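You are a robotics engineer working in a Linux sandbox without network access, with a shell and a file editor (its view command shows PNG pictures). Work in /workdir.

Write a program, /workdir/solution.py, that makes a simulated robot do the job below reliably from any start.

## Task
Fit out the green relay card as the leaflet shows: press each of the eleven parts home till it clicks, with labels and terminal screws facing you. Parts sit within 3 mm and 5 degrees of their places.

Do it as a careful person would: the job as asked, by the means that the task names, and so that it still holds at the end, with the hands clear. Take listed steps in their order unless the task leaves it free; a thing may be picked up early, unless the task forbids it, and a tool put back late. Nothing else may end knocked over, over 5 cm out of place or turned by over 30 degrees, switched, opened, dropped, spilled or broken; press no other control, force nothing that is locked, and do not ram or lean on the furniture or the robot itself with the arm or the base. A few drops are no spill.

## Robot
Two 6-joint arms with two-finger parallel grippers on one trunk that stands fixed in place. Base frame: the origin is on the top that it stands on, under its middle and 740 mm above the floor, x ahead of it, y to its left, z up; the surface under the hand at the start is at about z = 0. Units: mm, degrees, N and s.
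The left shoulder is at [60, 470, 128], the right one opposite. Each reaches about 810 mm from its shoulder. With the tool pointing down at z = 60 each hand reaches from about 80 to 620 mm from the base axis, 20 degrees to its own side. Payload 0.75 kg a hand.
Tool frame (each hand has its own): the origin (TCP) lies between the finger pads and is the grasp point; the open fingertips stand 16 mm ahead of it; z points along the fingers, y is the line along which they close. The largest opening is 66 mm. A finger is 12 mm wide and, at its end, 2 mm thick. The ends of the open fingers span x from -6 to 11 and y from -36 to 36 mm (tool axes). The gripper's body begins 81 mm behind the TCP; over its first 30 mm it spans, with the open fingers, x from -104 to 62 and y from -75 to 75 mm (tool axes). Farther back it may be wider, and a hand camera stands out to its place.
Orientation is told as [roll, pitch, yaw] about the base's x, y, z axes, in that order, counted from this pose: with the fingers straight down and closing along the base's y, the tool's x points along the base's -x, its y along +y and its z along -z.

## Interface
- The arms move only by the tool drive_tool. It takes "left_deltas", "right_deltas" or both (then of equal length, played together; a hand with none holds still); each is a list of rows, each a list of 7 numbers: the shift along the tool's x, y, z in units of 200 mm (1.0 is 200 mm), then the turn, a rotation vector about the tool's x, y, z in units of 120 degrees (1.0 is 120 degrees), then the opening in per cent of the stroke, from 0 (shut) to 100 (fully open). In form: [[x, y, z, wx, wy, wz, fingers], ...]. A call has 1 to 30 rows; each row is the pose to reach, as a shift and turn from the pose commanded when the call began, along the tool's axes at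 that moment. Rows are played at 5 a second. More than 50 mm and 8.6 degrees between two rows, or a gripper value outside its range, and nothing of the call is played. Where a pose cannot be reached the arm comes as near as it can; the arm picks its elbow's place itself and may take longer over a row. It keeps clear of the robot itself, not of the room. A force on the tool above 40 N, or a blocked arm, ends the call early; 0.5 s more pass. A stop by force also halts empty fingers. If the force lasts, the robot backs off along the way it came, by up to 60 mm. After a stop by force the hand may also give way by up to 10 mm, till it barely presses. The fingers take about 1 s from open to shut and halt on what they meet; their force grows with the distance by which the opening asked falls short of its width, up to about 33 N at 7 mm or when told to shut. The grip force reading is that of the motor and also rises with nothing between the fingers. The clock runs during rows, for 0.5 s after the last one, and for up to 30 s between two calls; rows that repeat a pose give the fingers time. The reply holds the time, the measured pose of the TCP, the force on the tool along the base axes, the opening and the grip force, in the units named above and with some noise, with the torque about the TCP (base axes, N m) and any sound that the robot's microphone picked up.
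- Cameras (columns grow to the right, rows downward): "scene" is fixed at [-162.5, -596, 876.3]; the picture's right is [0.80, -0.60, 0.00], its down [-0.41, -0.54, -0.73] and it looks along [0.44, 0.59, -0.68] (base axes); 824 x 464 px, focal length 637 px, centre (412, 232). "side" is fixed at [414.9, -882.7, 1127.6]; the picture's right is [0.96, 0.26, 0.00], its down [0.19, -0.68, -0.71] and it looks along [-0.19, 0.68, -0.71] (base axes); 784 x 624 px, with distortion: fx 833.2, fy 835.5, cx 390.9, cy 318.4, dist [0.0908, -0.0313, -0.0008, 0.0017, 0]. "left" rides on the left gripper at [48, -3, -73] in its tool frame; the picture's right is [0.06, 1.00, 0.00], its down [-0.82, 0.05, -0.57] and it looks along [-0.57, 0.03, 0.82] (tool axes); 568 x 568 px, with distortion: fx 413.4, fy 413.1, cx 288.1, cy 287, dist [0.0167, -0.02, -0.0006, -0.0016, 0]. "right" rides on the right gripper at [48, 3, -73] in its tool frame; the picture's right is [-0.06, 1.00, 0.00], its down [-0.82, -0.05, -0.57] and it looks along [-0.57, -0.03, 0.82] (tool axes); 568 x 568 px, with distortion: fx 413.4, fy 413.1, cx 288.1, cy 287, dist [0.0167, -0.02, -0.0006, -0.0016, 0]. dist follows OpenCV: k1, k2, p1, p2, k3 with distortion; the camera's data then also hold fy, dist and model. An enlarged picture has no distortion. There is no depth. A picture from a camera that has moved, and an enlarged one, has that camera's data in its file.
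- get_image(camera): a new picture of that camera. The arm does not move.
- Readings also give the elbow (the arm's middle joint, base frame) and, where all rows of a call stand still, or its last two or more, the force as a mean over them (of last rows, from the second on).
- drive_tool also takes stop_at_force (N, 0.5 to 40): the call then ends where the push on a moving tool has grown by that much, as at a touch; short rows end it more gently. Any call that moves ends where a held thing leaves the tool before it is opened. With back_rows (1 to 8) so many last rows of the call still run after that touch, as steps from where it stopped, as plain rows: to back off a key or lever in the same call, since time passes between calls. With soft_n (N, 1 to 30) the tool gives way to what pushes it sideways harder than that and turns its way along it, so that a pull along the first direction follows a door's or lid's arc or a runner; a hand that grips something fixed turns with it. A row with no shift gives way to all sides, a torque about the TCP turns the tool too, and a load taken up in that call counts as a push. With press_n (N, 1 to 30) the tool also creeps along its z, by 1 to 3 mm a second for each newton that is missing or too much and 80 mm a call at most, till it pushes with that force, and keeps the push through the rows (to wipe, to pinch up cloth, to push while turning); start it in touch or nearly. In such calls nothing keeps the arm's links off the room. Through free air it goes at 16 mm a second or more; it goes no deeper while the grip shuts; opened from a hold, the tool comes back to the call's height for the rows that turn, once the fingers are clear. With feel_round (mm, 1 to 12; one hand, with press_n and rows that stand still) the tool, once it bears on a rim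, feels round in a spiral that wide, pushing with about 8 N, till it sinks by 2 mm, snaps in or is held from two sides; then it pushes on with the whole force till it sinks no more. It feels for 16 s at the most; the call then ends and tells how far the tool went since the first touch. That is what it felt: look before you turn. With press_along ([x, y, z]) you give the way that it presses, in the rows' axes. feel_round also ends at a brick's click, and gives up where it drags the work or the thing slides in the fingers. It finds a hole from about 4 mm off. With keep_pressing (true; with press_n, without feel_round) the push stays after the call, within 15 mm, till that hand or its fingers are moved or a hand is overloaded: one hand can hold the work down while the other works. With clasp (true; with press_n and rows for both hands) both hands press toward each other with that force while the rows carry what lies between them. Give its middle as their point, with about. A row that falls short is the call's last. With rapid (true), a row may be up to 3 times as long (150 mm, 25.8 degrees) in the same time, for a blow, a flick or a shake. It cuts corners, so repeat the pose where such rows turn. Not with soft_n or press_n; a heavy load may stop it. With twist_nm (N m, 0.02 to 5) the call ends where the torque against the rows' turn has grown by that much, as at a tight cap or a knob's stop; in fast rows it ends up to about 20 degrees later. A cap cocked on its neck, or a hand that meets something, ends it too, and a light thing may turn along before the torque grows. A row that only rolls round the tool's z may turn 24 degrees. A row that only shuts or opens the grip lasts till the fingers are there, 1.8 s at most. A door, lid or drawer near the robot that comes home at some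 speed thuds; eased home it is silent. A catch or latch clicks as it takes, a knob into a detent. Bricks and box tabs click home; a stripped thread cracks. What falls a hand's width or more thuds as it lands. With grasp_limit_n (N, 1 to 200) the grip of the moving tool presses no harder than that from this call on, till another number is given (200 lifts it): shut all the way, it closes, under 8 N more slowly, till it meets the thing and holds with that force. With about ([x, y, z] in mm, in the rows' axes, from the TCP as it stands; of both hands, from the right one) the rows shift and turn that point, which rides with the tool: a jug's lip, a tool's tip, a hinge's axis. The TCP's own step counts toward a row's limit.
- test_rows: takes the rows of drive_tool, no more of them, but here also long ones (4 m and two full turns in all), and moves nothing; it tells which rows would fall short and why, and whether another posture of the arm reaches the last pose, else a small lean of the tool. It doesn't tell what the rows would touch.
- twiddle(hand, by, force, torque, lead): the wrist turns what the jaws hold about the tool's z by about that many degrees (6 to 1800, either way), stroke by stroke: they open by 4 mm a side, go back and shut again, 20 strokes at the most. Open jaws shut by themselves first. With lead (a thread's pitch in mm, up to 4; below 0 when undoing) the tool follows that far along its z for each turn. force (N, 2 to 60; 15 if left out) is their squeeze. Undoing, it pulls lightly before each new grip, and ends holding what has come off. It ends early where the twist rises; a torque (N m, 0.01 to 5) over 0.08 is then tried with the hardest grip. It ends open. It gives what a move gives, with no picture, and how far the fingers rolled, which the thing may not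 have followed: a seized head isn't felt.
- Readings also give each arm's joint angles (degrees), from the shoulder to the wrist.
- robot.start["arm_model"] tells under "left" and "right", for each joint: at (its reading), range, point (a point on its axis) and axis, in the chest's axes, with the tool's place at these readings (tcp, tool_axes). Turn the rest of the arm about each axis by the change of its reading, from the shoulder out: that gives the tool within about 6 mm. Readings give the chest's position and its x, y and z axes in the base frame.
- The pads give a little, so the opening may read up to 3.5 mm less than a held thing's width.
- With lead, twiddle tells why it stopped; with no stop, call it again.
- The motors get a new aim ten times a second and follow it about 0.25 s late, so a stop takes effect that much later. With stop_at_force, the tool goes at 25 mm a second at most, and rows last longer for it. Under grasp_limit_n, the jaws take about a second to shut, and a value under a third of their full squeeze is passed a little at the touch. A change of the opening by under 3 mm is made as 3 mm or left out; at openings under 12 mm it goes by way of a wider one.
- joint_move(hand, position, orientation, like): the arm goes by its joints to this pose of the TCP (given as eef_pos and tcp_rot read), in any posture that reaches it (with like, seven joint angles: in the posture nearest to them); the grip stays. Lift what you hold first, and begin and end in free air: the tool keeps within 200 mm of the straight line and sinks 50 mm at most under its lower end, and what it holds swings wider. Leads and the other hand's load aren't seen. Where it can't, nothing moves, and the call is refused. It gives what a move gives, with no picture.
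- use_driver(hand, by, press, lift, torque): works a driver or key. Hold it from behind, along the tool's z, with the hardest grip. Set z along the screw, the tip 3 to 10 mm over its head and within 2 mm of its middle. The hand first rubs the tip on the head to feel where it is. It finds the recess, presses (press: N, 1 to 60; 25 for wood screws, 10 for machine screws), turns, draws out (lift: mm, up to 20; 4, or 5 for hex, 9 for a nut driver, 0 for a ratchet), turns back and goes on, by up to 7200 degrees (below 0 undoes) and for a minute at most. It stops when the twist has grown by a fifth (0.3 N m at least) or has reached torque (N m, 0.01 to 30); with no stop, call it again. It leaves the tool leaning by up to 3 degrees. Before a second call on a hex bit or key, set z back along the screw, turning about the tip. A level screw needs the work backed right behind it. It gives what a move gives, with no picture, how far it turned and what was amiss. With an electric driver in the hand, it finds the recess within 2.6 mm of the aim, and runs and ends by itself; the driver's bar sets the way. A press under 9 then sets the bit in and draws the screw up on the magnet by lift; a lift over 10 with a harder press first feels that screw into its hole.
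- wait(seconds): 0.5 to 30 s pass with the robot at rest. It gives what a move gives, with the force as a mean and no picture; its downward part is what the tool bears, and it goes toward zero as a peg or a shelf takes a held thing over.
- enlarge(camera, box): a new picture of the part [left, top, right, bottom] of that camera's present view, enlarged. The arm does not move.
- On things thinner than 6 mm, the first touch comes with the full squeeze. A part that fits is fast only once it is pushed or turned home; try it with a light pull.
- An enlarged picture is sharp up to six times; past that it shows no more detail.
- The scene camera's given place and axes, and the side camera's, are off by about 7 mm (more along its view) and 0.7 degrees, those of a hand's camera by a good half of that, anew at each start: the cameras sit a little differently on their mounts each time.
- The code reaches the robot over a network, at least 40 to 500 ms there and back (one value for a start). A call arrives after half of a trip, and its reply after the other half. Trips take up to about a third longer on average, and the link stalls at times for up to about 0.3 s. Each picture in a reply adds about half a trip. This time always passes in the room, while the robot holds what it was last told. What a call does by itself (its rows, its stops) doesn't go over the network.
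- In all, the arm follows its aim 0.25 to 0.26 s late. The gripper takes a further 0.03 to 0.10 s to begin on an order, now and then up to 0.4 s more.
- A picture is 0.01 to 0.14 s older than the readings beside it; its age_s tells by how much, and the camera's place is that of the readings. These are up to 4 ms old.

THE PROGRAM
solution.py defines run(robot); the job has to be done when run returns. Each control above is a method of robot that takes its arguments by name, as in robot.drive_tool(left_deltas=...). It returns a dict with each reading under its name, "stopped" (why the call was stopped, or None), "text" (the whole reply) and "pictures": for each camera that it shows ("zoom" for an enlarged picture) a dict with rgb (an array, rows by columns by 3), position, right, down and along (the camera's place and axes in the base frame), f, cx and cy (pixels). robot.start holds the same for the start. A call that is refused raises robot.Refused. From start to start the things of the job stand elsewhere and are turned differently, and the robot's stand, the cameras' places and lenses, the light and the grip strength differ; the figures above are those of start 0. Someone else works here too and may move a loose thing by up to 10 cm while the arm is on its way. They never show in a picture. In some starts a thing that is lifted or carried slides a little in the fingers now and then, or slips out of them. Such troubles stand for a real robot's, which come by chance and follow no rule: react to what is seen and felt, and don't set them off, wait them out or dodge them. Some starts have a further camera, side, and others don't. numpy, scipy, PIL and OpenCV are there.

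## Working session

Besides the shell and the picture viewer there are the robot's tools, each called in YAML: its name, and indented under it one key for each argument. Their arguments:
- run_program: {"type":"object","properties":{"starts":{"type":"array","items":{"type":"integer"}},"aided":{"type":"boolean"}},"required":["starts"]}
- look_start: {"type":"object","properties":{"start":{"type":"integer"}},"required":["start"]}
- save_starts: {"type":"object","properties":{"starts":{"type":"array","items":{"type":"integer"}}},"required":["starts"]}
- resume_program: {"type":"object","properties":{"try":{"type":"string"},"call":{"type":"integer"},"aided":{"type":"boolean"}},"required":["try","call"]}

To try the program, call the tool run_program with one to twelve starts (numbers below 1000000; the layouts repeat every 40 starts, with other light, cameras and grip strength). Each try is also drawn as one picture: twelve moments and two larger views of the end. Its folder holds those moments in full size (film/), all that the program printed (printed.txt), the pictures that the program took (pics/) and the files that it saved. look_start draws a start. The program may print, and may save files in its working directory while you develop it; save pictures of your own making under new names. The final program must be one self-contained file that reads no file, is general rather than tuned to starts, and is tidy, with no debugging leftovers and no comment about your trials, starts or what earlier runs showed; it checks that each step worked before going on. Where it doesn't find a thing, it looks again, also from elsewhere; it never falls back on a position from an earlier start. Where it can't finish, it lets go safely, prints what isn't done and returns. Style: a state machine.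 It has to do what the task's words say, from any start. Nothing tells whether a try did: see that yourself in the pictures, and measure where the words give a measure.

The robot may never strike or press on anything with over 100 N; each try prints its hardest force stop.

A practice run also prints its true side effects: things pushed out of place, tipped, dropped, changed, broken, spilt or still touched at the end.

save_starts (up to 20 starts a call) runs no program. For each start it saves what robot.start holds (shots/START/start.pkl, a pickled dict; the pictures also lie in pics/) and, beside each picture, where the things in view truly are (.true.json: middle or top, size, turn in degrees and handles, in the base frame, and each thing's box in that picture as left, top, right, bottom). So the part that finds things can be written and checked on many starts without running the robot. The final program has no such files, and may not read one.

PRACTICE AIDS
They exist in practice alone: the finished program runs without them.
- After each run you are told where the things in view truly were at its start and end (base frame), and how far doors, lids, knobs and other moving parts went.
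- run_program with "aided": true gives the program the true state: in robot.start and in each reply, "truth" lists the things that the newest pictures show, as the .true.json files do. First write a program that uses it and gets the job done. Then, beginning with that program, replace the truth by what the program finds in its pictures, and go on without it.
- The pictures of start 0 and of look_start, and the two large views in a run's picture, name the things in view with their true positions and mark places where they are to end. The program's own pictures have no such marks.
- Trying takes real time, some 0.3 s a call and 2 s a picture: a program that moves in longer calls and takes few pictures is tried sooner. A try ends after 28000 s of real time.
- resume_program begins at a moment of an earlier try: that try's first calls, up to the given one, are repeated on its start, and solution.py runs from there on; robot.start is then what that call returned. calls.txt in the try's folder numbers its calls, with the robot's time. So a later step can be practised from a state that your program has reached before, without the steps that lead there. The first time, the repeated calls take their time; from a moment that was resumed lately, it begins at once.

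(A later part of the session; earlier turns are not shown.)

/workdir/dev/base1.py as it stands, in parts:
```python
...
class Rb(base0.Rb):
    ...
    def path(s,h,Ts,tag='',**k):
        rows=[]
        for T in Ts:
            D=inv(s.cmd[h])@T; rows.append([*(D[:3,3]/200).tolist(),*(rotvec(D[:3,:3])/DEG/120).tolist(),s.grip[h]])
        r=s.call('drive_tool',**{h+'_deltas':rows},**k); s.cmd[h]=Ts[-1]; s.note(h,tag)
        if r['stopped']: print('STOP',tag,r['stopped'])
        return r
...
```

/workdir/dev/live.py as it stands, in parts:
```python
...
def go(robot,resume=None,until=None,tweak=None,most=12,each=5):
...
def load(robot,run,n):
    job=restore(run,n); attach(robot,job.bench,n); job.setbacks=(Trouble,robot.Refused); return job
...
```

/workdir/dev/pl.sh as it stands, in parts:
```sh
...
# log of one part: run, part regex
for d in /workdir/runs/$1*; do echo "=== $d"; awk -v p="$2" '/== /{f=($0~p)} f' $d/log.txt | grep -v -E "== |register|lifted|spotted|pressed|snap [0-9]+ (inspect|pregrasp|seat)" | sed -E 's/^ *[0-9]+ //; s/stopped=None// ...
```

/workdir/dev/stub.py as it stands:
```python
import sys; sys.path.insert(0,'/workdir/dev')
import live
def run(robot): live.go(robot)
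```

```bash
cd /workdir/src; grep -n -i "fuse" s20_models.py; grep -n "def fuse" -A22 s20_models.py; sed -n '/^class Hold/,$p' s20_models.py; cat s25_hand.py; cat ../dev/ex.py
```

```text
78:def fuse_shape(colour):
167:def fuse_kind(colour, x):
168:    return Kind(colour + ' fuse', fuse_shape(colour), colour, [(x, -3, 21.3)], 6.7, 8, (0, 0, 19.3),
184:    fuse_kind('red', -75),
185:    fuse_kind('beige', -49),
186:    Kind('fuse cover', cover_shape(), None, [(-62, -3, 16)], 12, 14, (0, 0, 31),
187:         holds(0, 0, 53.1, 33, 5, 31, x=1, y=0), keyed=False, mouth=5, covers=('red fuse', 'beige fuse')),
78:def fuse_shape(colour):
79-    blade = [(-2.75, 6.7), (-2.75, 1.05), (-1.7, 0), (1.7, 0), (2.75, 1.05), (2.75, 6.7)]
80-    return Shape([box(0, 0, 4.25, 18.45, 6.7, 17.6, colour, 0.4), box(0, 0, 5.2, 19, 17.6, 19.3, colour, 0.4)]
81-                 + [Solid([[(x, y + middle, z) for y, z in blade] for x in (-0.4, 0.4)], 'steel')
82-                    for middle in (-4.7, 4.7)])
83-
84-
85-def cover_shape():
86-    top, foot = rectangle(0, 0, 52.5, 32.3, 30.7), rectangle(0, 0, 52.5, 32.3, 0.5)
87-    return Shape([box(0, 0, 53.1, 32.9, 0, 31, 'glass', drawn=False)],
88-                 loop(top, 0.9) + loop(foot, 0.9) + [(a, b, 0.9) for a, b in zip(top, foot)])
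89-
90-
91-CARD = card_shape()
92-HOLDER = Shape([box(0, 0, 48, 200, 0, 13, 'black')])
93-TRAY = Shape([box(0, 0, 104, 84, 0, 2.5, 'red', drawn=False)] + [box(x, 0, 3, 90, 1, 30, 'red') for x in (-53.5, 53.5)]
94-             + [box(0, y, 110, 3, 1, 30, 'red') for y in (-43.5, 43.5)])
95-LEAFLET_SLOPE = turn(-EY * 60 * DEG)
96-LEAFLET = Shape([box(153, 0, 306, 430, -70, 0, 'white')])
97-WALL = Shape([box(100, 0, 200, 2000, 0, 1500, 'white')])
98-
99-
100-@dataclass(eq=False)
--
167:def fuse_kind(colour, x):
168-    return Kind(colour + ' fuse', fuse_shape(colour), colour, [(x, -3, 21.3)], 6.7, 8, (0, 0, 19.3),
169-                holds(0, 0, 4.6, 18.6, 6.7, 17, x=0.8, y=0) + holds(0, 0, 4.6, 14, 0, 19.3, z=3),
170-                keyed=False, stage=(0, -26, 0), mouth=0.3)
171-
172-
173-def terminal_kind(colour):
174-    x, poles = HEADERS[colour]
175-    return Kind(colour + ' terminal block', terminal_shape(colour), None if colour == 'grey' else colour,
176-                [(x, -65.5, 18.7)], 8.3, 18, (0, 4, 24.1),
177-                holds(0, 0, PITCH * poles, 15, 8.35, 24.1, x=0, y=0.2) + holds(0, 4, PITCH * poles, 7, 0, 24.1, z=1),
178-                lead=(0, -2.5, 0))
179-
180-
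181-KINDS = [  # in the leaflet's order
182-    Kind('processor module', processor_shape(), 'blue', [(55, -3, 16)], 8, 18, (-2, 0, 22),
183-         holds(-10, 0, 24, 24.1, 9.6, 22, x=0.3, y=0) + holds(0, 0, 52, 32, 2, 16, y=3)),
184-    fuse_kind('red', -75),
185-    fuse_kind('beige', -49),
186-    Kind('fuse cover', cover_shape(), None, [(-62, -3, 16)], 12, 14, (0, 0, 31),
187-         holds(0, 0, 53.1, 33, 5, 31, x=1, y=0), keyed=False, mouth=5, covers=('red fuse', 'beige fuse')),
188-    Kind('relay', relay_shape(), None, [(SOCKETS_X[k], 55, 20) for k in (0, 1, 3)], 6, 24, (0, 0, 42),
189-         holds(0, 0, 35.5, 27.5, 12, 42, x=0.2, y=0)),
class Hold:
    """Two opposite faces of a box on a part, by which the fingers may take it."""
    axis: int
    middle: np.ndarray
    half: np.ndarray
    cost: float

    @property
    def width(self):
        return 2 * self.half[self.axis]


def holds(x, y, width, depth, low, high, /, **costs):
    return [Hold('xyz'.index(axis), np.array([x, y, (low + high) / 2]), np.array([width, depth, high - low]) / 2, cost)
            for axis, cost in costs.items()]


@dataclass(eq=False)
class Kind:
    """A kind of part and how it sits on the card."""
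    name: str
    shape: Shape
    colour: str        # the colour by which it stands out, if any
    seats: list        # where its origin lies when it is home
    travel: float      # how far it goes from meeting its socket till it is home
    force: float       # about how hard it has to be pressed
    crown: tuple       # the point of its top that lies over its pins
    holds: list
    keyed: bool = True
    lead: tuple = (0, 0, 0)   # how far beside its socket it comes down, to keep off a wall
    stage: tuple = (0, 0, 0)  # how far beside its socket it shows well in the fingers
    mouth: float = 3.0        # how far it has sunk once it is surely in
    covers: tuple = ()        # the kinds that it shuts in

    def __post_init__(self):
        self.hull = ConvexHull(self.shape.corners)
        self.twins = [np.eye(4)] if self.keyed else [np.eye(4), turn(EZ * np.pi)]

    def rests(self):
        """The directions, in its own frame, that may point down when it lies on something level."""
        normals, heights = self.hull.equations[:, :3], -(self.hull.equations @ np.r_[self.shape.middle, 1])
        feet = self.shape.middle + normals * heights[:, None]
        steady = (feet @ normals.T + self.hull.equations[:, 3]).max(1) < 0.15
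        steady &= self.shape.opaque.any() | (normals[:, 2] < 0.9)
        rests = [-EZ]
        for normal in normals[steady][np.argsort(heights[steady])]:
            if all(normal @ twin[:3, :3] @ rest < np.cos(14 * DEG) for rest in rests for twin in self.twins):
                rests.append(normal)
        return rests

    def gap(self, first, second):
        """Distance and angle between two of its poses."""
        middle = shift(self.shape.middle)
        return min((apart(first @ twin @ middle, second @ middle) for twin in self.twins), key=lambda pair: pair[1])


def fuse_kind(colour, x):
    return Kind(colour + ' fuse', fuse_shape(colour), colour, [(x, -3, 21.3)], 6.7, 8, (0, 0, 19.3),
                holds(0, 0, 4.6, 18.6, 6.7, 17, x=0.8, y=0) + holds(0, 0, 4.6, 14, 0, 19.3, z=3),
                keyed=False, stage=(0, -26, 0), mouth=0.3)


def terminal_kind(colour):
    x, poles = HEADERS[colour]
    return Kind(colour + ' terminal block', terminal_shape(colour), None if colour == 'grey' else colour,
                [(x, -65.5, 18.7)], 8.3, 18, (0, 4, 24.1),
                holds(0, 0, PITCH * poles, 15, 8.35, 24.1, x=0, y=0.2) + holds(0, 4, PITCH * poles, 7, 0, 24.1, z=1),
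                lead=(0, -2.5, 0))


KINDS = [  # in the leaflet's order
    Kind('processor module', processor_shape(), 'blue', [(55, -3, 16)], 8, 18, (-2, 0, 22),
         holds(-10, 0, 24, 24.1, 9.6, 22, x=0.3, y=0) + holds(0, 0, 52, 32, 2, 16, y=3)),
    fuse_kind('red', -75),
    fuse_kind('beige', -49),
    Kind('fuse cover', cover_shape(), None, [(-62, -3, 16)], 12, 14, (0, 0, 31),
         holds(0, 0, 53.1, 33, 5, 31, x=1, y=0), keyed=False, mouth=5, covers=('red fuse', 'beige fuse')),
    Kind('relay', relay_shape(), None, [(SOCKETS_X[k], 55, 20) for k in (0, 1, 3)], 6, 24, (0, 0, 42),
         holds(0, 0, 35.5, 27.5, 12, 42, x=0.2, y=0)),
    Kind('timer module', timer_shape(), 'yellow', [(SOCKETS_X[2], 55, 20)], 6, 24, (-7, 0, 46),
         holds(0, 0, 35.5, 27.5, 12, 46, x=0.2, y=0)),
    terminal_kind('grey'),
    terminal_kind('green'),
    terminal_kind('orange'),
]


@dataclass(eq=False)
class Part(Thing):
    """One of the eleven.  Its frame is None while it is not known where it is."""
    kind: Kind = None
    seat: tuple = None
    home: bool = False
from s20_models import *


# ---------------------------------------------------------------- the gripper

TIP = np.array([3.5, 0, 16.5])
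FULL_GAP = 66.0
FINGER_SECTIONS = np.array([  # z, the two ends along x, the inner and the outer face
    (TIP[2], -1.5, 8.5, 0, 1.7), (-36, -20.2, 19, 5.1, 25), (-45, -23.5, 28, 5.9, 27),
    (-58, -28, 28, 7.1, 27), (-81, -21, 21, 7.1, 27)])
HAND_BOXES = (  # the ends along x, the half width and the ends along z
    (-18, 18, 75, -110, -81), (-63, 35, 21, -145, -100), (-115, -63, 22, -145, -94),
    (42, 64, 12, -96, -73), (-35, 35, 28, -235, -145))


def finger_rings(gap, side, sections=FINGER_SECTIONS):
    return np.array([[(x, side * (gap / 2 + y), z) for x, y in ((a, inner), (b, inner), (b, outer), (a, outer))]
                     for z, a, b, inner, outer in sections])


def finger_shape(gap):
    return Shape([Solid(finger_rings(gap, side)[k:k + 2], 'black', drawn=k == 0)
                  for side in (-1, 1) for k in range(3)])


def grid_points(low, high, spacing):
    """Points on the faces of a box."""
    points = np.array(list(itertools.product(*(np.linspace(a, b, 2 + int((b - a) / spacing))
                                               for a, b in zip(low, high)))))
    return points[((points == low) | (points == high)).any(1)]


def balls(points, radius):
    return np.c_[points, np.broadcast_to(radius, len(points))]


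BODY_BALLS = balls(np.vstack([grid_points((a, -half, low), (b, half, high), 27)
                              for a, b, half, low, high in HAND_BOXES]), 5)
BODY_CORNERS = BODY_BALLS[ConvexHull(BODY_BALLS[:, :3]).vertices, :3]


def finger_balls(gap):
    """Points on the fingers, each with the room that it needs."""
    depths = np.array([0, 2, 4.5, 7.5, 11, 15, 20, 26, 33, 42, 52, 62, 75])
    sections = np.array([np.interp(depths, TIP[2] - FINGER_SECTIONS[:, 0], column) for column in FINGER_SECTIONS.T]).T
    rings = np.vstack([finger_rings(gap, side, sections) for side in (-1, 1)])
    points = np.concatenate([rings, (rings[:, ::2] + rings[:, 1::2]) / 2], 1).reshape(-1, 3)
    return balls(points, 0.03 * (TIP[2] - points[:, 2]))


def hand_balls(gap):
    return np.vstack([finger_balls(gap), BODY_BALLS])
import sys; sys.path[:0]=['/workdir/src','/workdir/dev']
from s80_handle import *
import devlog
import pickle,time,ba
np.set_printoptions(precision=2,suppress=True,linewidth=200)
U=np.array([1,1,1,1/DEG,1/DEG,1/DEG])
def aimat(arm,P,dist,yaw,pitch=0,roll=0,ray=(-.45,0,.89)):
    R=tool_axes(yaw*DEG,pitch*DEG)@rot(EX*roll*DEG); return pose(R,np.array(P,float)-R@(arm.mount[:3,3]+np.array(ray)*dist))
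def calibrate(robot):
    a=Arm(robot,'left'); cal=Calibration([a]); C=pose(rot(-EZ*np.pi/2),(252,70,0))
    for k,(d,y,p,r) in enumerate(((300,-80,0,0),(230,-170,10,0),(200,10,15,0),(170,-60,20,10),(230,-70,-15,-10))):
        a.jump(aimat(a,(250,80,16),d,y,p,r)); a.drive([],1); s=a.look()
        if k==0: cal.find_mount(a,s); a.placed(s)
        f=fit_shape([s],CARD,C if cal.card is None else cal.card,[20,16,12,8,4,2,1,1],2,belief(30,.1))
        if f.quality<.65: f=fit_shape([s],CARD,f.frame,[12,8,6,4,2,1,1],2,belief(30,.1))
        if f.quality<.65: print('bad',f.quality); continue
        cal.add(s,f); print('cal',round(f.quality,2),a.offsets/DEG,difference(a.mount,a.told_mount)*U,cal.card[:3,3])
    print(np.array(cal.misses)*U)
    return a,cal
N=[0]
def snap(s,items,tag):
    N[0]+=1; cv2.imwrite(f'x{N[0]:03d}_{tag}.png',ba.draw(s,items,reach=.7))
def settle(a,goal,tol=.6,n=6,off=np.eye(4),gain=.8,ztol=1.2):
    for i in range(n):
        e=difference(goal@off,a.tool@off); print('  settle',e*U,a.force)
        if norm(e[:2])<tol and abs(e[2])<ztol: return True
        a.trim=a.trim+e*([gain]*3+[.3]*3); a.move(goal)
def locate(a,shape,xy,bases,yaw=-60,pitch=15):
    P=np.r_[xy,10]; a.jump(aimat(a,P,210,yaw,pitch)); a.drive([],1)
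    s=a.look(P+grid_points((-40,-40,-10),(40,40,40),100)); best=[]
    w=Window(s,s.pictures[0],P+[0,0,8],70,.7)
    for B in bases:
        for y in range(0,360,8):
            F=turn(EZ*y*DEG)@B; c=apply(F,shape.corners); F=shift(np.r_[xy,0]-np.r_[apply(F,shape.middle)[:2],c[:,2].min()])@F
            best.append(w.match(shape,F,16))
    best.sort(key=lambda b:-b[0])
    f=max((fit_shape([s],shape,F,[3,2,1.5,1,.7],1,belief((5,5,.7),(.03,.03,.2))) for _,F in best[:4]),key=lambda f:f.quality)
    print('located',best[0][0],f.quality,f.frame[:3,3]); snap(s,[(shape,f.frame)],'loc'); return f.frame
def inhand(a,shape,G,tag,cal=None):
    s=a.look(apply(a.tool@G,shape.corners),40)
    f=fit_shape([s],shape,s.tool@G,[3,2,1.5,1,.7,.5],.7,belief(3,.1)); G2=inv(s.tool)@f.frame
    print(tag,'q',round(f.quality,2),'slip',difference(G2,G)*U,'sd',np.sqrt(np.diag(np.linalg.inv(f.information)))*U,'gap',a.gap,a.squeeze)
    if cal: print('   in card',difference(inv(cal.card)@f.frame,np.eye(4))*U)
    snap(s,[(shape,f.frame)],tag); return G2
def keep(name,**k):
    a=k['a']; r=a.robot; a.robot=None; pickle.dump(k,open('/workdir/dev/'+name+'.pkl','wb')); a.robot=r
def back(robot,name):
    k=pickle.load(open('/workdir/dev/'+name+'.pkl','rb')); k['a'].robot=robot; k['a'].read(robot.start); return k
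def sound(a):
    t=[l for l in a.heard.split('\n') if not l.startswith(('left_','right_','time_s','chest','left joints allow','right joints allow')) and l]; a.heard=''; return t
def loadshot(a,f,gap):
    import json
    d=json.load(open(f.replace('.png','.json'))); d['rgb']=cv2.imread(f)[:,:,::-1].copy()
    return a.placed(Shot(None,[Picture(d)],arm=a,joints=a.linkage.solve(camera_pose(d)@inv(a.told_mount)),gap=gap))
def survey(start):
    import glob
    import s70_bench; s70_bench.Thing=Thing
    b,shots=pickle.load(open(sorted(glob.glob(f'/workdir/runs/*_start{start}/survey.pkl'))[-1],'rb'))
    for s in shots:
        s.arm.placed(s)
        if not hasattr(s.arm,'balance'): s.arm.balance=colour_balance(s,b.card)
        s.pictures[0].set_balance(s.arm.balance)
    return b,shots
def truth(start):
    import glob,json
    T={}
    for f in glob.glob(f'/workdir/shots/{start%40}/pics/*.true.json'):
        for t in json.load(open(f))['things']: T[t['name'],tuple(t['centre'])]=t
    return list(T.values())
def crop(view,items,size=230,half=None,reach=.8,label=''):
    pic=view.pictures[0]; shape,F=items[0]; c=apply(inv(view.camera)@F,shape.middle); r=pic.f*(half or 1.5*shape.radius)/c[2]; at=pic.pixels(c); sc=size/2/r
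    im=cv2.warpAffine(pic.rgb[:,:,::-1],np.array([[sc,0,size/2-sc*at[0]],[0,sc,size/2-sc*at[1]]]),(size,size),flags=cv2.INTER_CUBIC)
    for shape,frame in items:
        o=view.outline(shape,frame,shape.radius/12 if shape.radius<50 else 2)
        if not len(o.points): continue
        uv=(pic.pixels(apply(inv(view.camera)@frame,o.points))-at)*sc+size/2
        pl,m,g=find_edges(view,frame,o,reach); e=dot(pl,apply(frame,o.points)-view.camera[:3,3]); ok=(m>.2)&(np.abs(e)<np.hypot(.3,.7*g))
        for q,good in zip(uv,ok): cv2.circle(im,(int(q[0]*16),int(q[1]*16)),12,(0,255,255) if good else (255,0,255),-1,cv2.LINE_AA,4)
    cv2.putText(im,label,(2,12),0,.42,(0,0,0),3); cv2.putText(im,label,(2,12),0,.42,(255,255,255),1)
    return im
KIND={k.name:k for k in KINDS}

def rebuilt(start):
    """Bench after the survey, with things and parts."""
    import os
    b,shots=survey(start); f=f'/workdir/dev/cache/b{start}.pkl'
    for a in b.arms: a.turning=np.zeros(6); a.foot=a.linkage.shoulder*(1,1,0); a.barred=[rod(a.foot,a.foot+84*EZ,118),rod(a.foot,a.foot+300*EZ,70)]; a.other=b.arms[a is b.arms[0]]
    b.parts=[Part(k.shape,None,k,s) for k in KINDS for s in k.seats]; b.refuted=[]
    b.stand+=[rod((60,y,0),(60,y,22),110) for y in(470,-470)]
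    S=[LEAFLET,WALL,HOLDER,TRAY]
    if not os.path.exists(f):
        b.things=find_leaflets(shots,b.card)+[t for t in(find_box(shots,HOLDER,'black'),find_box(shots,TRAY,'red')) if t]
        spot_parts(b,shots,.45)
        pickle.dump(([(S.index(t.shape),t.frame) for t in b.things],[p.frame for p in b.parts]),open(f,'wb'))
    T,P=pickle.load(open(f,'rb')); b.things=[Thing(S[i],F) for i,F in T]
    for p,F in zip(b.parts,P): p.frame=F
    return b
class Counted:
    def __init__(s,r,n=0): s.r=r; s.start=r.start; s.Refused=r.Refused; devlog.CALLS[0]=n
    def __getattr__(s,k):
        f=getattr(s.r,k)
        def g(**a):
            devlog.CALLS[0]+=1; o=f(**a)
            for l in o['text'].split('\n'):
                if l.startswith('heard'): DEV('  SOUND',l)
            return o
        return g
def attach(robot,b,n=0):
    r=Counted(robot,n)
    for a in b.arms:
        a.robot=r; a.read(robot.start); a.other=b.arms[a is b.arms[0]]
        a.foot=a.linkage.shoulder*(1,1,0); a.barred=[rod(a.foot,a.foot+84*EZ,118),rod(a.foot,a.foot+300*EZ,70)]
    return b

FIXED=[CARD,HOLDER,TRAY,LEAFLET,WALL]+KINDS+[k.shape for k in KINDS]+[h for k in KINDS for h in k.holds]
class Pk(pickle.Pickler):
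    def persistent_id(s,o):
        if isinstance(o,Counted): return -1
        if isinstance(o,(Shape,Kind,Hold)):
            for i,f in enumerate(FIXED):
                if f is o: return i
class Un(pickle.Unpickler):
    def persistent_load(s,i): return None if i<0 else FIXED[i]
def checkpoint(o):
    n=devlog.CALLS[0]; Pk(open(f'ck{n}.pkl','wb')).dump(o); return n
def restore(run,n): return Un(open(f'/workdir/runs/{run}/ck{n}.pkl','rb')).load()
```

```bash
cd /workdir/dev; python - <<'E'
import glob,cv2,numpy as np,json
d='/workdir/runs/055_start494'
calls=[int(l.split()[0]) for l in open(d+'/calls.txt') if 'enlarge' in l]
files=dict(zip(calls,sorted(glob.glob(d+'/pics/*_zoom.png'),key=lambda f:int(f.split('/')[-1].split('_')[0]))))
ims=[]
for c in (163,173,193,212,228,248):
    j=json.load(open(files[c].replace('.png','.json'))); print(c,np.round(j['position']),np.round(j['along'],2),round(j['f']))
    im=cv2.imread(files[c]); 
    im=cv2.resize(im,(430,430),interpolation=cv2.INTER_AREA); cv2.putText(im,str(c),(4,18),0,.6,(0,255,255),2); ims.append(im)
cv2.imwrite('/workdir/v/a.png',np.vstack([np.hstack(ims[:3]),np.hstack(ims[3:])]))
E
sed -n 170,232p ../runs/055_start494/calls.txt | sed 's/ s drive_tool/d/' | tr '\n' ';'; cp stub.py ../solution.py
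```

```text
163 [ 189. -140.   59.] [-0.68  0.73 -0.05] 956
173 [240. 139. 136.] [-0.09  0.06 -0.99] 411
193 [241. 138. 133.] [-0.1   0.05 -0.99] 411
212 [241. 138. 148.] [-0.1   0.05 -0.99] 411
228 [242. 137. 146.] [-0.11  0.02 -0.99] 411
248 [240. 125. 143.] [-0.11  0.16 -0.98] 411
170 355.0d;171 356.1 s joint_move;172 357.5 s wait;173 358.0 s enlarge;174 360.8d;175 362.1d;176 363.5d;177 365.1d;178 368.8d;179 371.1d;180 373.5d;181 375.9d;182 378.2d;183 380.6d;184 383.0d;185 385.3d;186 387.6d;187 390.0d;188 392.3d;189 394.7d;190 396.7d;191 399.0d;192 400.4 s wait;193 400.9 s enlarge;194 403.9d;195 405.2d;196 406.8d;197 410.5d;198 412.8d;199 415.1d;200 417.5d;201 419.9d;202 422.3d;203 424.7d;204 427.1d;205 429.4d;206 431.8d;207 434.1d;208 436.5d;209 438.4d;210 440.7d;211 442.2 s wait;212 442.6 s enlarge;213 445.5d;214 446.9d;215 448.5d;216 452.2d;217 454.6d;218 456.9d;219 459.2d;220 461.7d;221 464.0d;222 466.3d;223 468.8d;224 471.1d;225 473.4d;226 476.0d;227 477.4 s wait;228 477.8 s enlarge;229 480.4d;230 481.8 s wait;231 482.4 s enlarge;232 485.4d;
```

View /workdir/v/a.png

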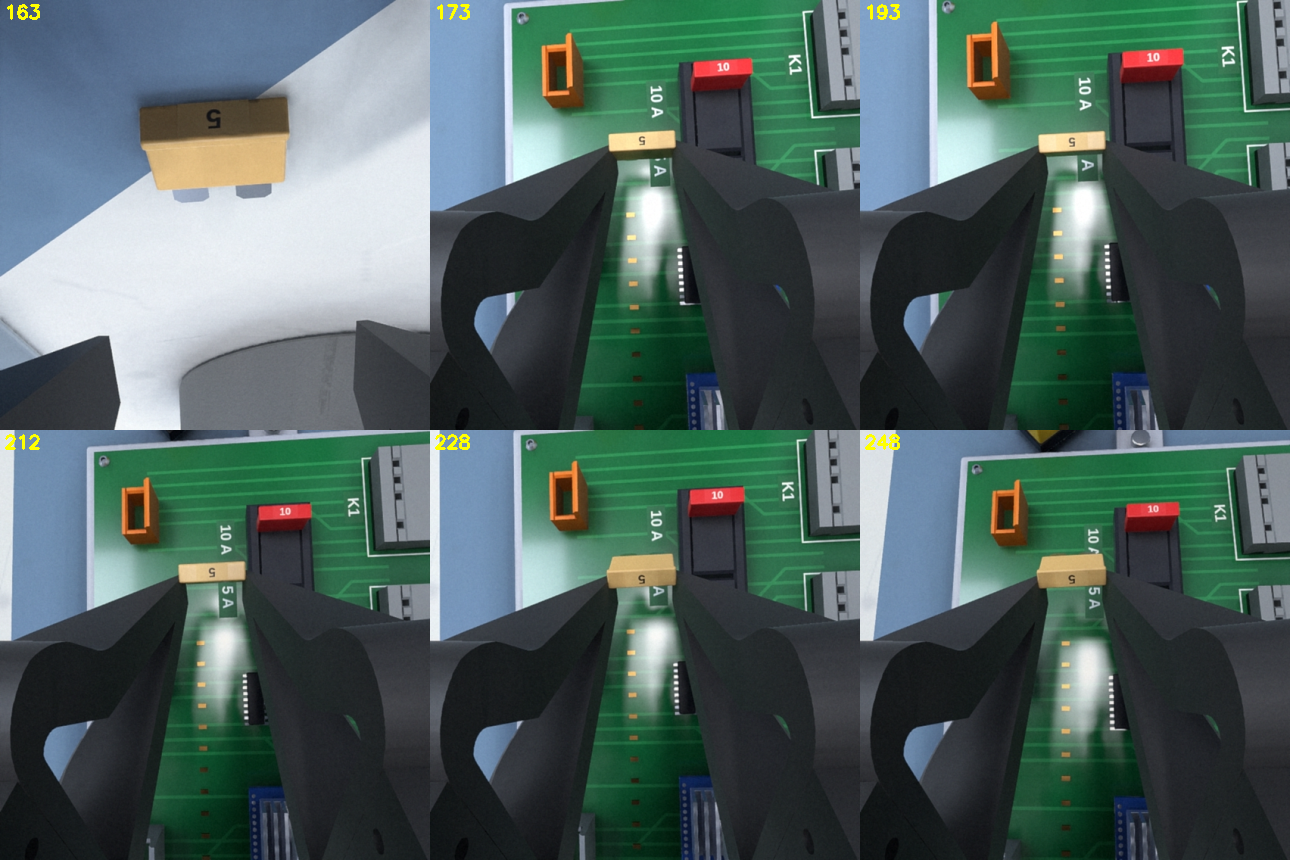

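```bash
cd /workdir; cat > dev/stub_fuse.py <<'E'
import sys; sys.path.insert(0,'/workdir/dev')
import live
def run(robot): live.go(robot,until=lambda j: j.part and j.part.kind.name=='fuse cover')
E
cp dev/stub_fuse.py solution.py
```

```text
(no output)
```

run_program:
  starts: [494,511,516,534]

```text
start 494: the program ran to its end; ended at 524 s after 252 calls; force stops 0; side effects: none; picture: runs/056_start494/film.png
truly, at the start (base frame, mm): plug-in relay middle [398.0, 81.0, 21.0], turned -149.0 degrees; plug-in relay middle [341.0, 345.0, 21.0], turned 80.0 degrees; plug-in relay middle [402.0, 278.0, 21.0], turned -74.0 degrees; timer module middle [210.0, 272.0, 24.0], turned -141.0 degrees; processor module middle [221.0, 446.0, 11.0], turned -13.0 degrees; orange terminal block middle [409.0, 157.0, 12.0], turned -119.0 degrees; green terminal block middle [455.0, -139.0, 8.0], turned -37.0 degrees; grey terminal block middle [144.0, -154.0, 12.0], turned -109.0 degrees; red fuse middle [308.0, 289.0, 3.0], turned -66.0 degrees; beige fuse middle [117.0, -72.0, 3.0], turned -44.0 degrees; fuse cover middle [110.0, 30.0, 16.0], turned 137.0 degrees; leaflet middle [541.0, -510.0, 133.0], turned -90.0 degrees; clogged element middle [390.0, -390.0, 18.0], turned 90.0 degrees; scrap tray middle [280.0, -315.0, 15.0], turned -90.0 degrees; parts holder middle [310.0, -85.0, 7.0], turned -90.0 degrees; leaflet middle [548.0, 163.0, 133.0], turned -91.0 degrees
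truly, at the end (base frame, mm): plug-in relay middle [398.0, 81.0, 21.0], turned -149.0 degrees; plug-in relay middle [365.0, 287.0, 21.0], turned 89.0 degrees; plug-in relay middle [402.0, 278.0, 21.0], turned -74.0 degrees; timer module middle [210.0, 272.0, 24.0], turned -141.0 degrees; processor module middle [252.0, 65.0, 27.0], turned -90.0 degrees; orange terminal block middle [409.0, 157.0, 12.0], turned -119.0 degrees; green terminal block middle [455.0, -139.0, 8.0], turned -37.0 degrees; grey terminal block middle [144.0, -154.0, 12.0], turned -109.0 degrees; red fuse middle [252.0, 194.0, 32.0], turned -90.0 degrees; beige fuse middle [252.0, 168.0, 32.0], turned 90.0 degrees; fuse cover middle [110.0, 30.0, 16.0], turned 137.0 degrees; parts holder middle [310.0, -85.0, 7.0], turned -90.0 degrees; leaflet middle [548.0, 163.0, 133.0], turned -91.0 degrees

start 511: the program ran to its end; ended at 383 s after 214 calls; force stops 0; side effects: none; picture: runs/056_start511/film.png
truly, at the start (base frame, mm): plug-in relay middle [324.0, 264.0, 21.0], turned -119.0 degrees; plug-in relay middle [394.0, 247.0, 21.0], turned 9.0 degrees; plug-in relay middle [211.0, 226.0, 21.0], turned -115.0 degrees; timer module middle [189.0, 161.0, 24.0], turned -52.0 degrees; processor module middle [298.0, 400.0, 11.0], turned -81.0 degrees; orange terminal block middle [413.0, 12.0, 12.0], turned -81.0 degrees; green terminal block middle [423.0, 144.0, 8.0], turned -175.0 degrees; grey terminal block middle [412.0, -26.0, 12.0], turned 156.0 degrees; red fuse middle [350.0, -72.0, 3.0], turned -94.0 degrees; beige fuse middle [177.0, -156.0, 3.0], turned -94.0 degrees; fuse cover middle [450.0, -314.0, 16.0], turned 108.0 degrees; parts holder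 middle [360.0, -135.0, 7.0], turned -90.0 degrees; leaflet middle [587.0, 93.0, 133.0], turned -87.0 degrees; scrap tray middle [330.0, -365.0, 15.0], turned -90.0 degrees
truly, at the end (base frame, mm): plug-in relay middle [324.0, 264.0, 21.0], turned -119.0 degrees; plug-in relay middle [394.0, 247.0, 21.0], turned 9.0 degrees; plug-in relay middle [211.0, 226.0, 21.0], turned -115.0 degrees; timer module middle [189.0, 161.0, 24.0], turned -52.0 degrees; processor module middle [302.0, 15.0, 27.0], turned -90.0 degrees; orange terminal block middle [413.0, 12.0, 12.0], turned -81.0 degrees; green terminal block middle [423.0, 144.0, 8.0], turned -175.0 degrees; grey terminal block middle [412.0, -26.0, 12.0], turned 156.0 degrees; red fuse middle [302.0, 144.0, 32.0], turned 90.0 degrees; beige fuse middle [302.0, 119.0, 31.0], turned 90.0 degrees; fuse cover middle [450.0, -314.0, 16.0], turned 108.0 degrees; parts holder middle [360.0, -135.0, 7.0], turned -90.0 degrees; leaflet middle [587.0, 93.0, 133.0], turned -87.0 degrees

start 516: the program ran to its end; ended at 370 s after 223 calls; force stops 0; side effects: none; picture: runs/056_start516/film.png
truly, at the start (base frame, mm): plug-in relay middle [368.0, 169.0, 21.0], turned -167.0 degrees; plug-in relay middle [106.0, 228.0, 21.0], turned -119.0 degrees; plug-in relay middle [137.0, 326.0, 21.0], turned -9.0 degrees; timer module middle [247.0, 261.0, 24.0], turned -34.0 degrees; processor module middle [240.0, 345.0, 11.0], turned -126.0 degrees; orange terminal block middle [188.0, -70.0, 12.0], turned 86.0 degrees; green terminal block middle [340.0, -252.0, 8.0], turned 106.0 degrees; grey terminal block middle [391.0, 7.0, 12.0], turned -57.0 degrees; red fuse middle [398.0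, 107.0, 3.0], turned 174.0 degrees; beige fuse middle [443.0, -156.0, 3.0], turned 61.0 degrees; fuse cover middle [141.0, -195.0, 16.0], turned -33.0 degrees; parts holder middle [310.0, -135.0, 7.0], turned -90.0 degrees; leaflet middle [531.0, 168.0, 133.0], turned -91.0 degrees; scrap tray middle [280.0, -365.0, 15.0], turned -90.0 degrees
truly, at the end (base frame, mm): plug-in relay middle [368.0, 169.0, 21.0], turned -167.0 degrees; plug-in relay middle [106.0, 228.0, 21.0], turned -119.0 degrees; plug-in relay middle [137.0, 326.0, 21.0], turned -9.0 degrees; timer module middle [247.0, 261.0, 24.0], turned -34.0 degrees; processor module middle [252.0, 15.0, 27.0], turned -90.0 degrees; orange terminal block middle [188.0, -70.0, 12.0], turned 86.0 degrees; green terminal block middle [340.0, -252.0, 8.0], turned 106.0 degrees; grey terminal block middle [391.0, 7.0, 12.0], turned -57.0 degrees; red fuse middle [252.0, 145.0, 31.0], turned -90.0 degrees; beige fuse middle [252.0, 119.0, 31.0], turned 91.0 degrees; fuse cover middle [141.0, -195.0, 16.0], turned -33.0 degrees; parts holder middle [310.0, -135.0, 7.0], turned -90.0 degrees; leaflet middle [531.0, 168.0, 133.0], turned -91.0 degrees

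start 534: the program ran to its end; ended at 692 s after 339 calls; force stops 0; side effects: none; picture: runs/056_start534/film.png
truly, at the start (base frame, mm): plug-in relay middle [398.0, 81.0, 21.0], turned -149.0 degrees; plug-in relay middle [341.0, 345.0, 21.0], turned 80.0 degrees; plug-in relay middle [402.0, 278.0, 21.0], turned -74.0 degrees; timer module middle [210.0, 272.0, 24.0], turned -141.0 degrees; processor module middle [221.0, 446.0, 11.0], turned -13.0 degrees; orange terminal block middle [409.0, 157.0, 12.0], turned -119.0 degrees; green terminal block middle [455.0, -139.0, 8.0], turned -37.0 degrees; grey terminal block middle [144.0, -154.0, 12.0], turned -109.0 degrees; red fuse middle [308.0, 289.0, 3.0], turned -66.0 degrees; beige fuse middle [117.0, -72.0, 3.0], turned -44.0 degrees; fuse cover middle [110.0, 30.0, 16.0], turned 137.0 degrees; leaflet middle [541.0, -510.0, 133.0], turned -90.0 degrees; clogged element middle [390.0, -390.0, 18.0], turned 90.0 degrees; scrap tray middle [280.0, -315.0, 15.0], turned -90.0 degrees; leaflet middle [548.0, 163.0, 133.0], turned -91.0 degrees; parts holder middle [310.0, -85.0, 7.0], turned -90.0 degrees
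truly, at the end (base frame, mm): plug-in relay middle [398.0, 81.0, 21.0], turned -149.0 degrees; plug-in relay middle [341.0, 345.0, 21.0], turned 80.0 degrees; plug-in relay middle [402.0, 278.0, 21.0], turned -74.0 degrees; timer module middle [210.0, 272.0, 24.0], turned -141.0 degrees; processor module middle [252.0, 65.0, 27.0], turned -90.0 degrees; orange terminal block middle [409.0, 157.0, 12.0], turned -119.0 degrees; green terminal block middle [455.0, -139.0, 8.0], turned -37.0 degrees; grey terminal block middle [144.0, -154.0, 12.0], turned -109.0 degrees; red fuse middle [252.0, 195.0, 31.0], turned -90.0 degrees; beige fuse middle [252.0, 169.0, 31.0], turned 90.0 degrees; fuse cover middle [109.0, 30.0, 16.0], turned 136.0 degrees; clogged element middle [390.0, -390.0, 18.0], turned 90.0 degrees; scrap tray middle [280.0, -315.0, 15.0], turned -90.0 degrees; parts holder middle [310.0, -85.0, 7.0], turned -90.0 degrees; leaflet middle [548.0, 163.0, 133.0], turned -91.0 degrees; leaflet middle [541.0, -510.0, 133.0], turned -90.0 degrees
beige fuse: it does not go into its socket
beige fuse: it no longer lies as it did
beige fuse: it is not where it was thought to be
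```

```bash
cd /workdir; cp dev/cand_053.py solution.py; sed -n '/INSPECT beige/,$p' runs/056_start534/log.txt | grep -v -E "snap [0-9]+ |== (CHOOSE|SEARCH|ENTER|RELEASE|VERIFY|BACK|INSP|PICK|CARRY)|lifted" | sed -E 's/^ *[0-9]+ //; s/stopped=None//' | cut -c1-130 | head -95
```

```text
#164 register q=0.00 support=0.00 tool=[-0.0 -0.0 -0.0 | -0.0 -0.0 0.0]
#164 inspect beige fuse [0.89 0.59 0.54 0.50] [112.6 -64.8 1.8 | 33.4 85.0 -33.9] moved=[0.80 0.03]
#164 move right 3.88 True [-15.7 0.0 18.9 | 169.2 0.0 61.6] 32.60 [252.6 170.8 21.3 | -0.0 0.0 90.5]
#168 pregrasp 0.96 [-0.1 0.2 -0.5 | 0.5 0.1 -0.0]
#170    line up [-0.69 -0.32 0.42] force=[0.10 0.70 1.90]
#171 down [-0.66 0.08 -2.3] further=2.31 force=[1.10 -3.9 7.1]
#172 shut 17.70 32.80 [-0.46 0.19 -2.3] width=18.60
#178 register q=0.90 support=952.39 tool=[-0.2 0.0 0.1 | 0.1 0.1 0.0]
#178    ways 4 first=0.94
#178 in hand 0.94 slip=[-0.0 -0.1 -0.0 | -0.1 0.3 0.0] gap=17.70
#179    line up [0.53 2.0 1.05] force=[-0.50 0.10 1.90]
#180    line up [1.08 1.90 1.83] force=[-1.80 -4.5 0.90]
#181    line up [0.92 0.67 0.51] force=[-2.1 -4.7 0.40]
#182 enter [0.8 -0.2 6.9 | 0.1 -0.3 0.2] force=[-1.20 -5.6 10.2]
#183 rocked [0.0 0.1 5.2 | -0.1 -0.2 -0.1] force=[2.6 6.1 2.4] gap=17.70
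#183 == PRESS beige fuse
#184    press 4.00 [0.04 0.20 -0.47] force=[-0.20 -1.00 5.3] gap=17.70 
#185    press 5.60 [0.13 -0.71 -0.48] force=[1.80 7.2 6.2] gap=17.70 
#186    press 7.20 [0.05 -0.57 -1.89] force=[2.0 3.9 12.4] gap=17.70 
#187    press 7.20 [0.14 -0.67 -0.87] force=[2.4 5.2 12.4] gap=17.70 
#188    press 7.20 [0.11 -0.48 -0.08] force=[-1.50 -6.2 13.5] gap=17.70 
#189    press 8.80 [0.11 -0.58 -0.05] force=[2.4 7.7 13.8] gap=17.70 
#190    press 10.40 [0.14 -0.54 0.00] force=[0.00 -0.20 14.8] gap=17.70 
#191    press 12.00 [0.22 -0.66 0.04] force=[3.0 12.1 16.1] gap=17.70 
#192    press 13.60 [0.22 -0.66 -0.03] force=[4.1 11.2 18.9] gap=17.70 
#193    press 15.20 [0.30 -0.78 -0.00] force=[4.0 15.8 17.6] gap=17.70 
#194    press 16.00 [0.20 -0.77 -0.02] force=[2.9 10.6 18.3] gap=17.70 
#194 pressed False [0.8 0.2 1.4 | 0.0 -0.2 0.6]
#198 register q=0.89 support=1014.23 tool=[0.2 0.2 0.4 | 0.0 -0.0 0.0]
#198    ways 4 first=0.87
#198 in hand 0.87 slip=[0.5 0.0 0.2 | -0.0 1.8 0.1] gap=17.70
#199    line up [-0.04 0.40 2.1] force=[0.40 1.60 1.80]
#200 enter [0.2 -0.4 7.0 | -0.0 -0.1 0.1] force=[-1.70 -7.1 5.7]
#201 rocked [-0.2 -0.1 3.9 | 0.1 0.2 -0.4] force=[-0.60 -0.50 7.4] gap=17.70
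#201 == PRESS beige fuse
#202    press 4.00 [0.17 -0.15 -0.61] force=[0.90 0.80 9.6] gap=17.70 
#203    press 4.00 [0.14 -0.12 -0.33] force=[0.40 -0.40 6.6] gap=17.70 
#204    press 5.60 [0.18 -0.14 -0.10] force=[0.90 2.3 11.1] gap=17.70 
#205    press 7.20 [0.30 -0.36 -0.21] force=[2.4 9.5 11.3] gap=17.70 
#206    press 8.80 [0.29 -0.74 -0.34] force=[1.70 2.3 13.7] gap=17.70 
#207    press 10.40 [0.20 -1.23 -0.76] force=[4.2 9.1 11.2] gap=17.70 
#208    press 10.40 [0.20 -1.21 -0.07] force=[0.40 2.7 16.0] gap=17.70 
#209    press 12.00 [0.29 -1.33 -0.03] force=[2.8 8.1 17.6] gap=17.70 
#210    press 13.60 [0.29 -1.71 -0.35] force=[1.70 2.5 20.5] gap=17.70 
#211    press 15.20 [0.37 -1.75 -0.02] force=[3.0 7.9 19.7] gap=17.70 
#212    press 16.00 [0.46 -2.0 0.18] force=[2.8 9.0 23.4] gap=17.70 
#212 pressed False [2.2 0.4 1.3 | -0.2 -0.3 0.4]
#216 register q=0.89 support=1029.30 tool=[0.1 -0.2 -0.1 | -0.0 -0.0 -0.1]
#216    ways 4 first=0.71
#216 in hand 0.78 slip=[0.8 -0.0 0.3 | -0.1 3.6 0.1] gap=17.70
#217    line up [-0.50 0.17 0.17] force=[0.40 -0.50 1.30]
#218 enter [1.4 0.5 5.8 | 0.1 -0.0 0.2] force=[-0.30 -2.6 5.2]
#219 rocked [1.9 0.2 5.5 | 0.0 0.0 -0.1] force=[-1.30 -1.20 9.5] gap=17.70
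#219 == PRESS beige fuse
#220    press 4.00 [-0.43 -0.56 0.20] force=[0.40 0.90 5.3] gap=17.70 
#221    press 5.60 [-0.37 -0.64 0.01] force=[-3.6 -8.9 9.9] gap=17.70 
#222    press 7.20 [-0.71 -1.40 -0.12] force=[0.80 1.60 8.2] gap=17.70 
#223    press 8.80 [-0.68 -1.48 -0.05] force=[-2.2 -7.9 13.9] gap=17.70 
#224    press 10.40 [-0.54 -1.58 0.07] force=[-1.40 -3.8 15.8] gap=17.70 
#225    press 12.00 [-0.51 -1.77 -0.16] force=[0.60 -0.40 18.8] gap=17.70 
#226    press 13.60 [-0.26 -2.3 -0.20] force=[0.50 0.10 23.3] gap=17.70 
#227    press 15.20 [-0.03 -7.9 -8.1] force=[-2.9 -9.9 21.9] gap=17.70 
#227 pressed False [7.4 -0.2 -2.8 | -0.7 -2.4 0.5]
#231 register q=0.84 support=770.35 tool=[-0.1 0.1 0.1 | 0.1 -0.1 -0.0]
#231    ways 4 first=0.75
#231 in hand 0.75 slip=[1.1 0.0 0.5 | -0.0 -2.6 0.2] gap=17.70
#234 register q=0.87 support=884.62 tool=[0.0 -0.1 0.1 | -0.1 -0.0 0.0]
#234    ways 4 first=0.74
#234 in hand 0.74 slip=[-0.3 -0.1 0.1 | -0.1 -1.1 -0.1] gap=17.70
#235    line up [-0.91 0.19 1.25] force=[-1.30 -1.90 1.40]
#236    line up [0.26 0.65 2.0] force=[1.40 2.9 -3.2]
#237 enter [-1.2 -1.3 1.6 | -0.0 0.1 -0.1] force=[-0.30 -2.4 0.80]
#238 rocked [-1.6 -1.2 0.6 | -0.1 -0.2 0.2] force=[0.60 1.00 6.4] gap=17.70
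#238 == PRESS beige fuse
#239    press 4.00 [0.37 -0.55 -0.05] force=[-2.1 -8.5 7.7] gap=17.70 
#240    press 5.60 [0.46 -0.72 0.10] force=[1.10 2.3 13.3] gap=17.70 
#241    press 7.20 [0.36 -4.0 -2.7] force=[-0.20 -3.8 13.0] gap=17.70 
#241 pressed False [5.3 1.1 -2.0 | -0.1 -0.9 0.4]
#245 register q=0.88 support=968.83 tool=[0.0 0.1 -0.4 | 0.0 0.0 -0.0]
#245    ways 4 first=0.76
#245 in hand 0.76 slip=[-0.1 0.2 0.0 | 0.2 -0.1 0.1] gap=17.70
#246    line up [0.85 2.3 3.7] force=[-1.00 -2.0 0.80]
#247    line up [0.20 -0.89 -1.31] force=[-1.50 -1.90 -0.50]
#248 enter [-1.4 1.9 4.0 | -0.1 0.2 0.2] force=[-1.00 -1.80 0.10]
#249 rocked [-2.7 0.4 -0.6 | 0.4 0.5 -0.0] force=[-3.0 -8.2 5.4] gap=17.70
#249 == PRESS beige fuse
#250    press 4.00 [1.05 -2.8 -0.02] force=[-3.8 -15.6 13.2] gap=17.70 
#251    press 5.60 [1.15 -2.8 0.04] force=[-2.7 -14.4 16.7] gap=17.70 
#252    press 7.20 [1.10 -2.9 -0.12] force=[-0.10 -3.9 14.7] gap=17.70 
#253    press 8.80 [1.08 -2.9 0.01] force=[-2.2 -6.8 15.6] gap=17.70 
#254    press 10.40 [0.87 -4.0 -0.82] force=[2.6 1.50 18.5] gap=17.70 
#254 pressed False [3.9 -0.4 -1.5 | 0.0 -0.4 0.7]
#255 TROUBLE it does not go into its socket
#255 == RECOVER beige fuse
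#258 set down [-0.87 -1.65 -6.2] force=[0.40 1.00 5.6]
```

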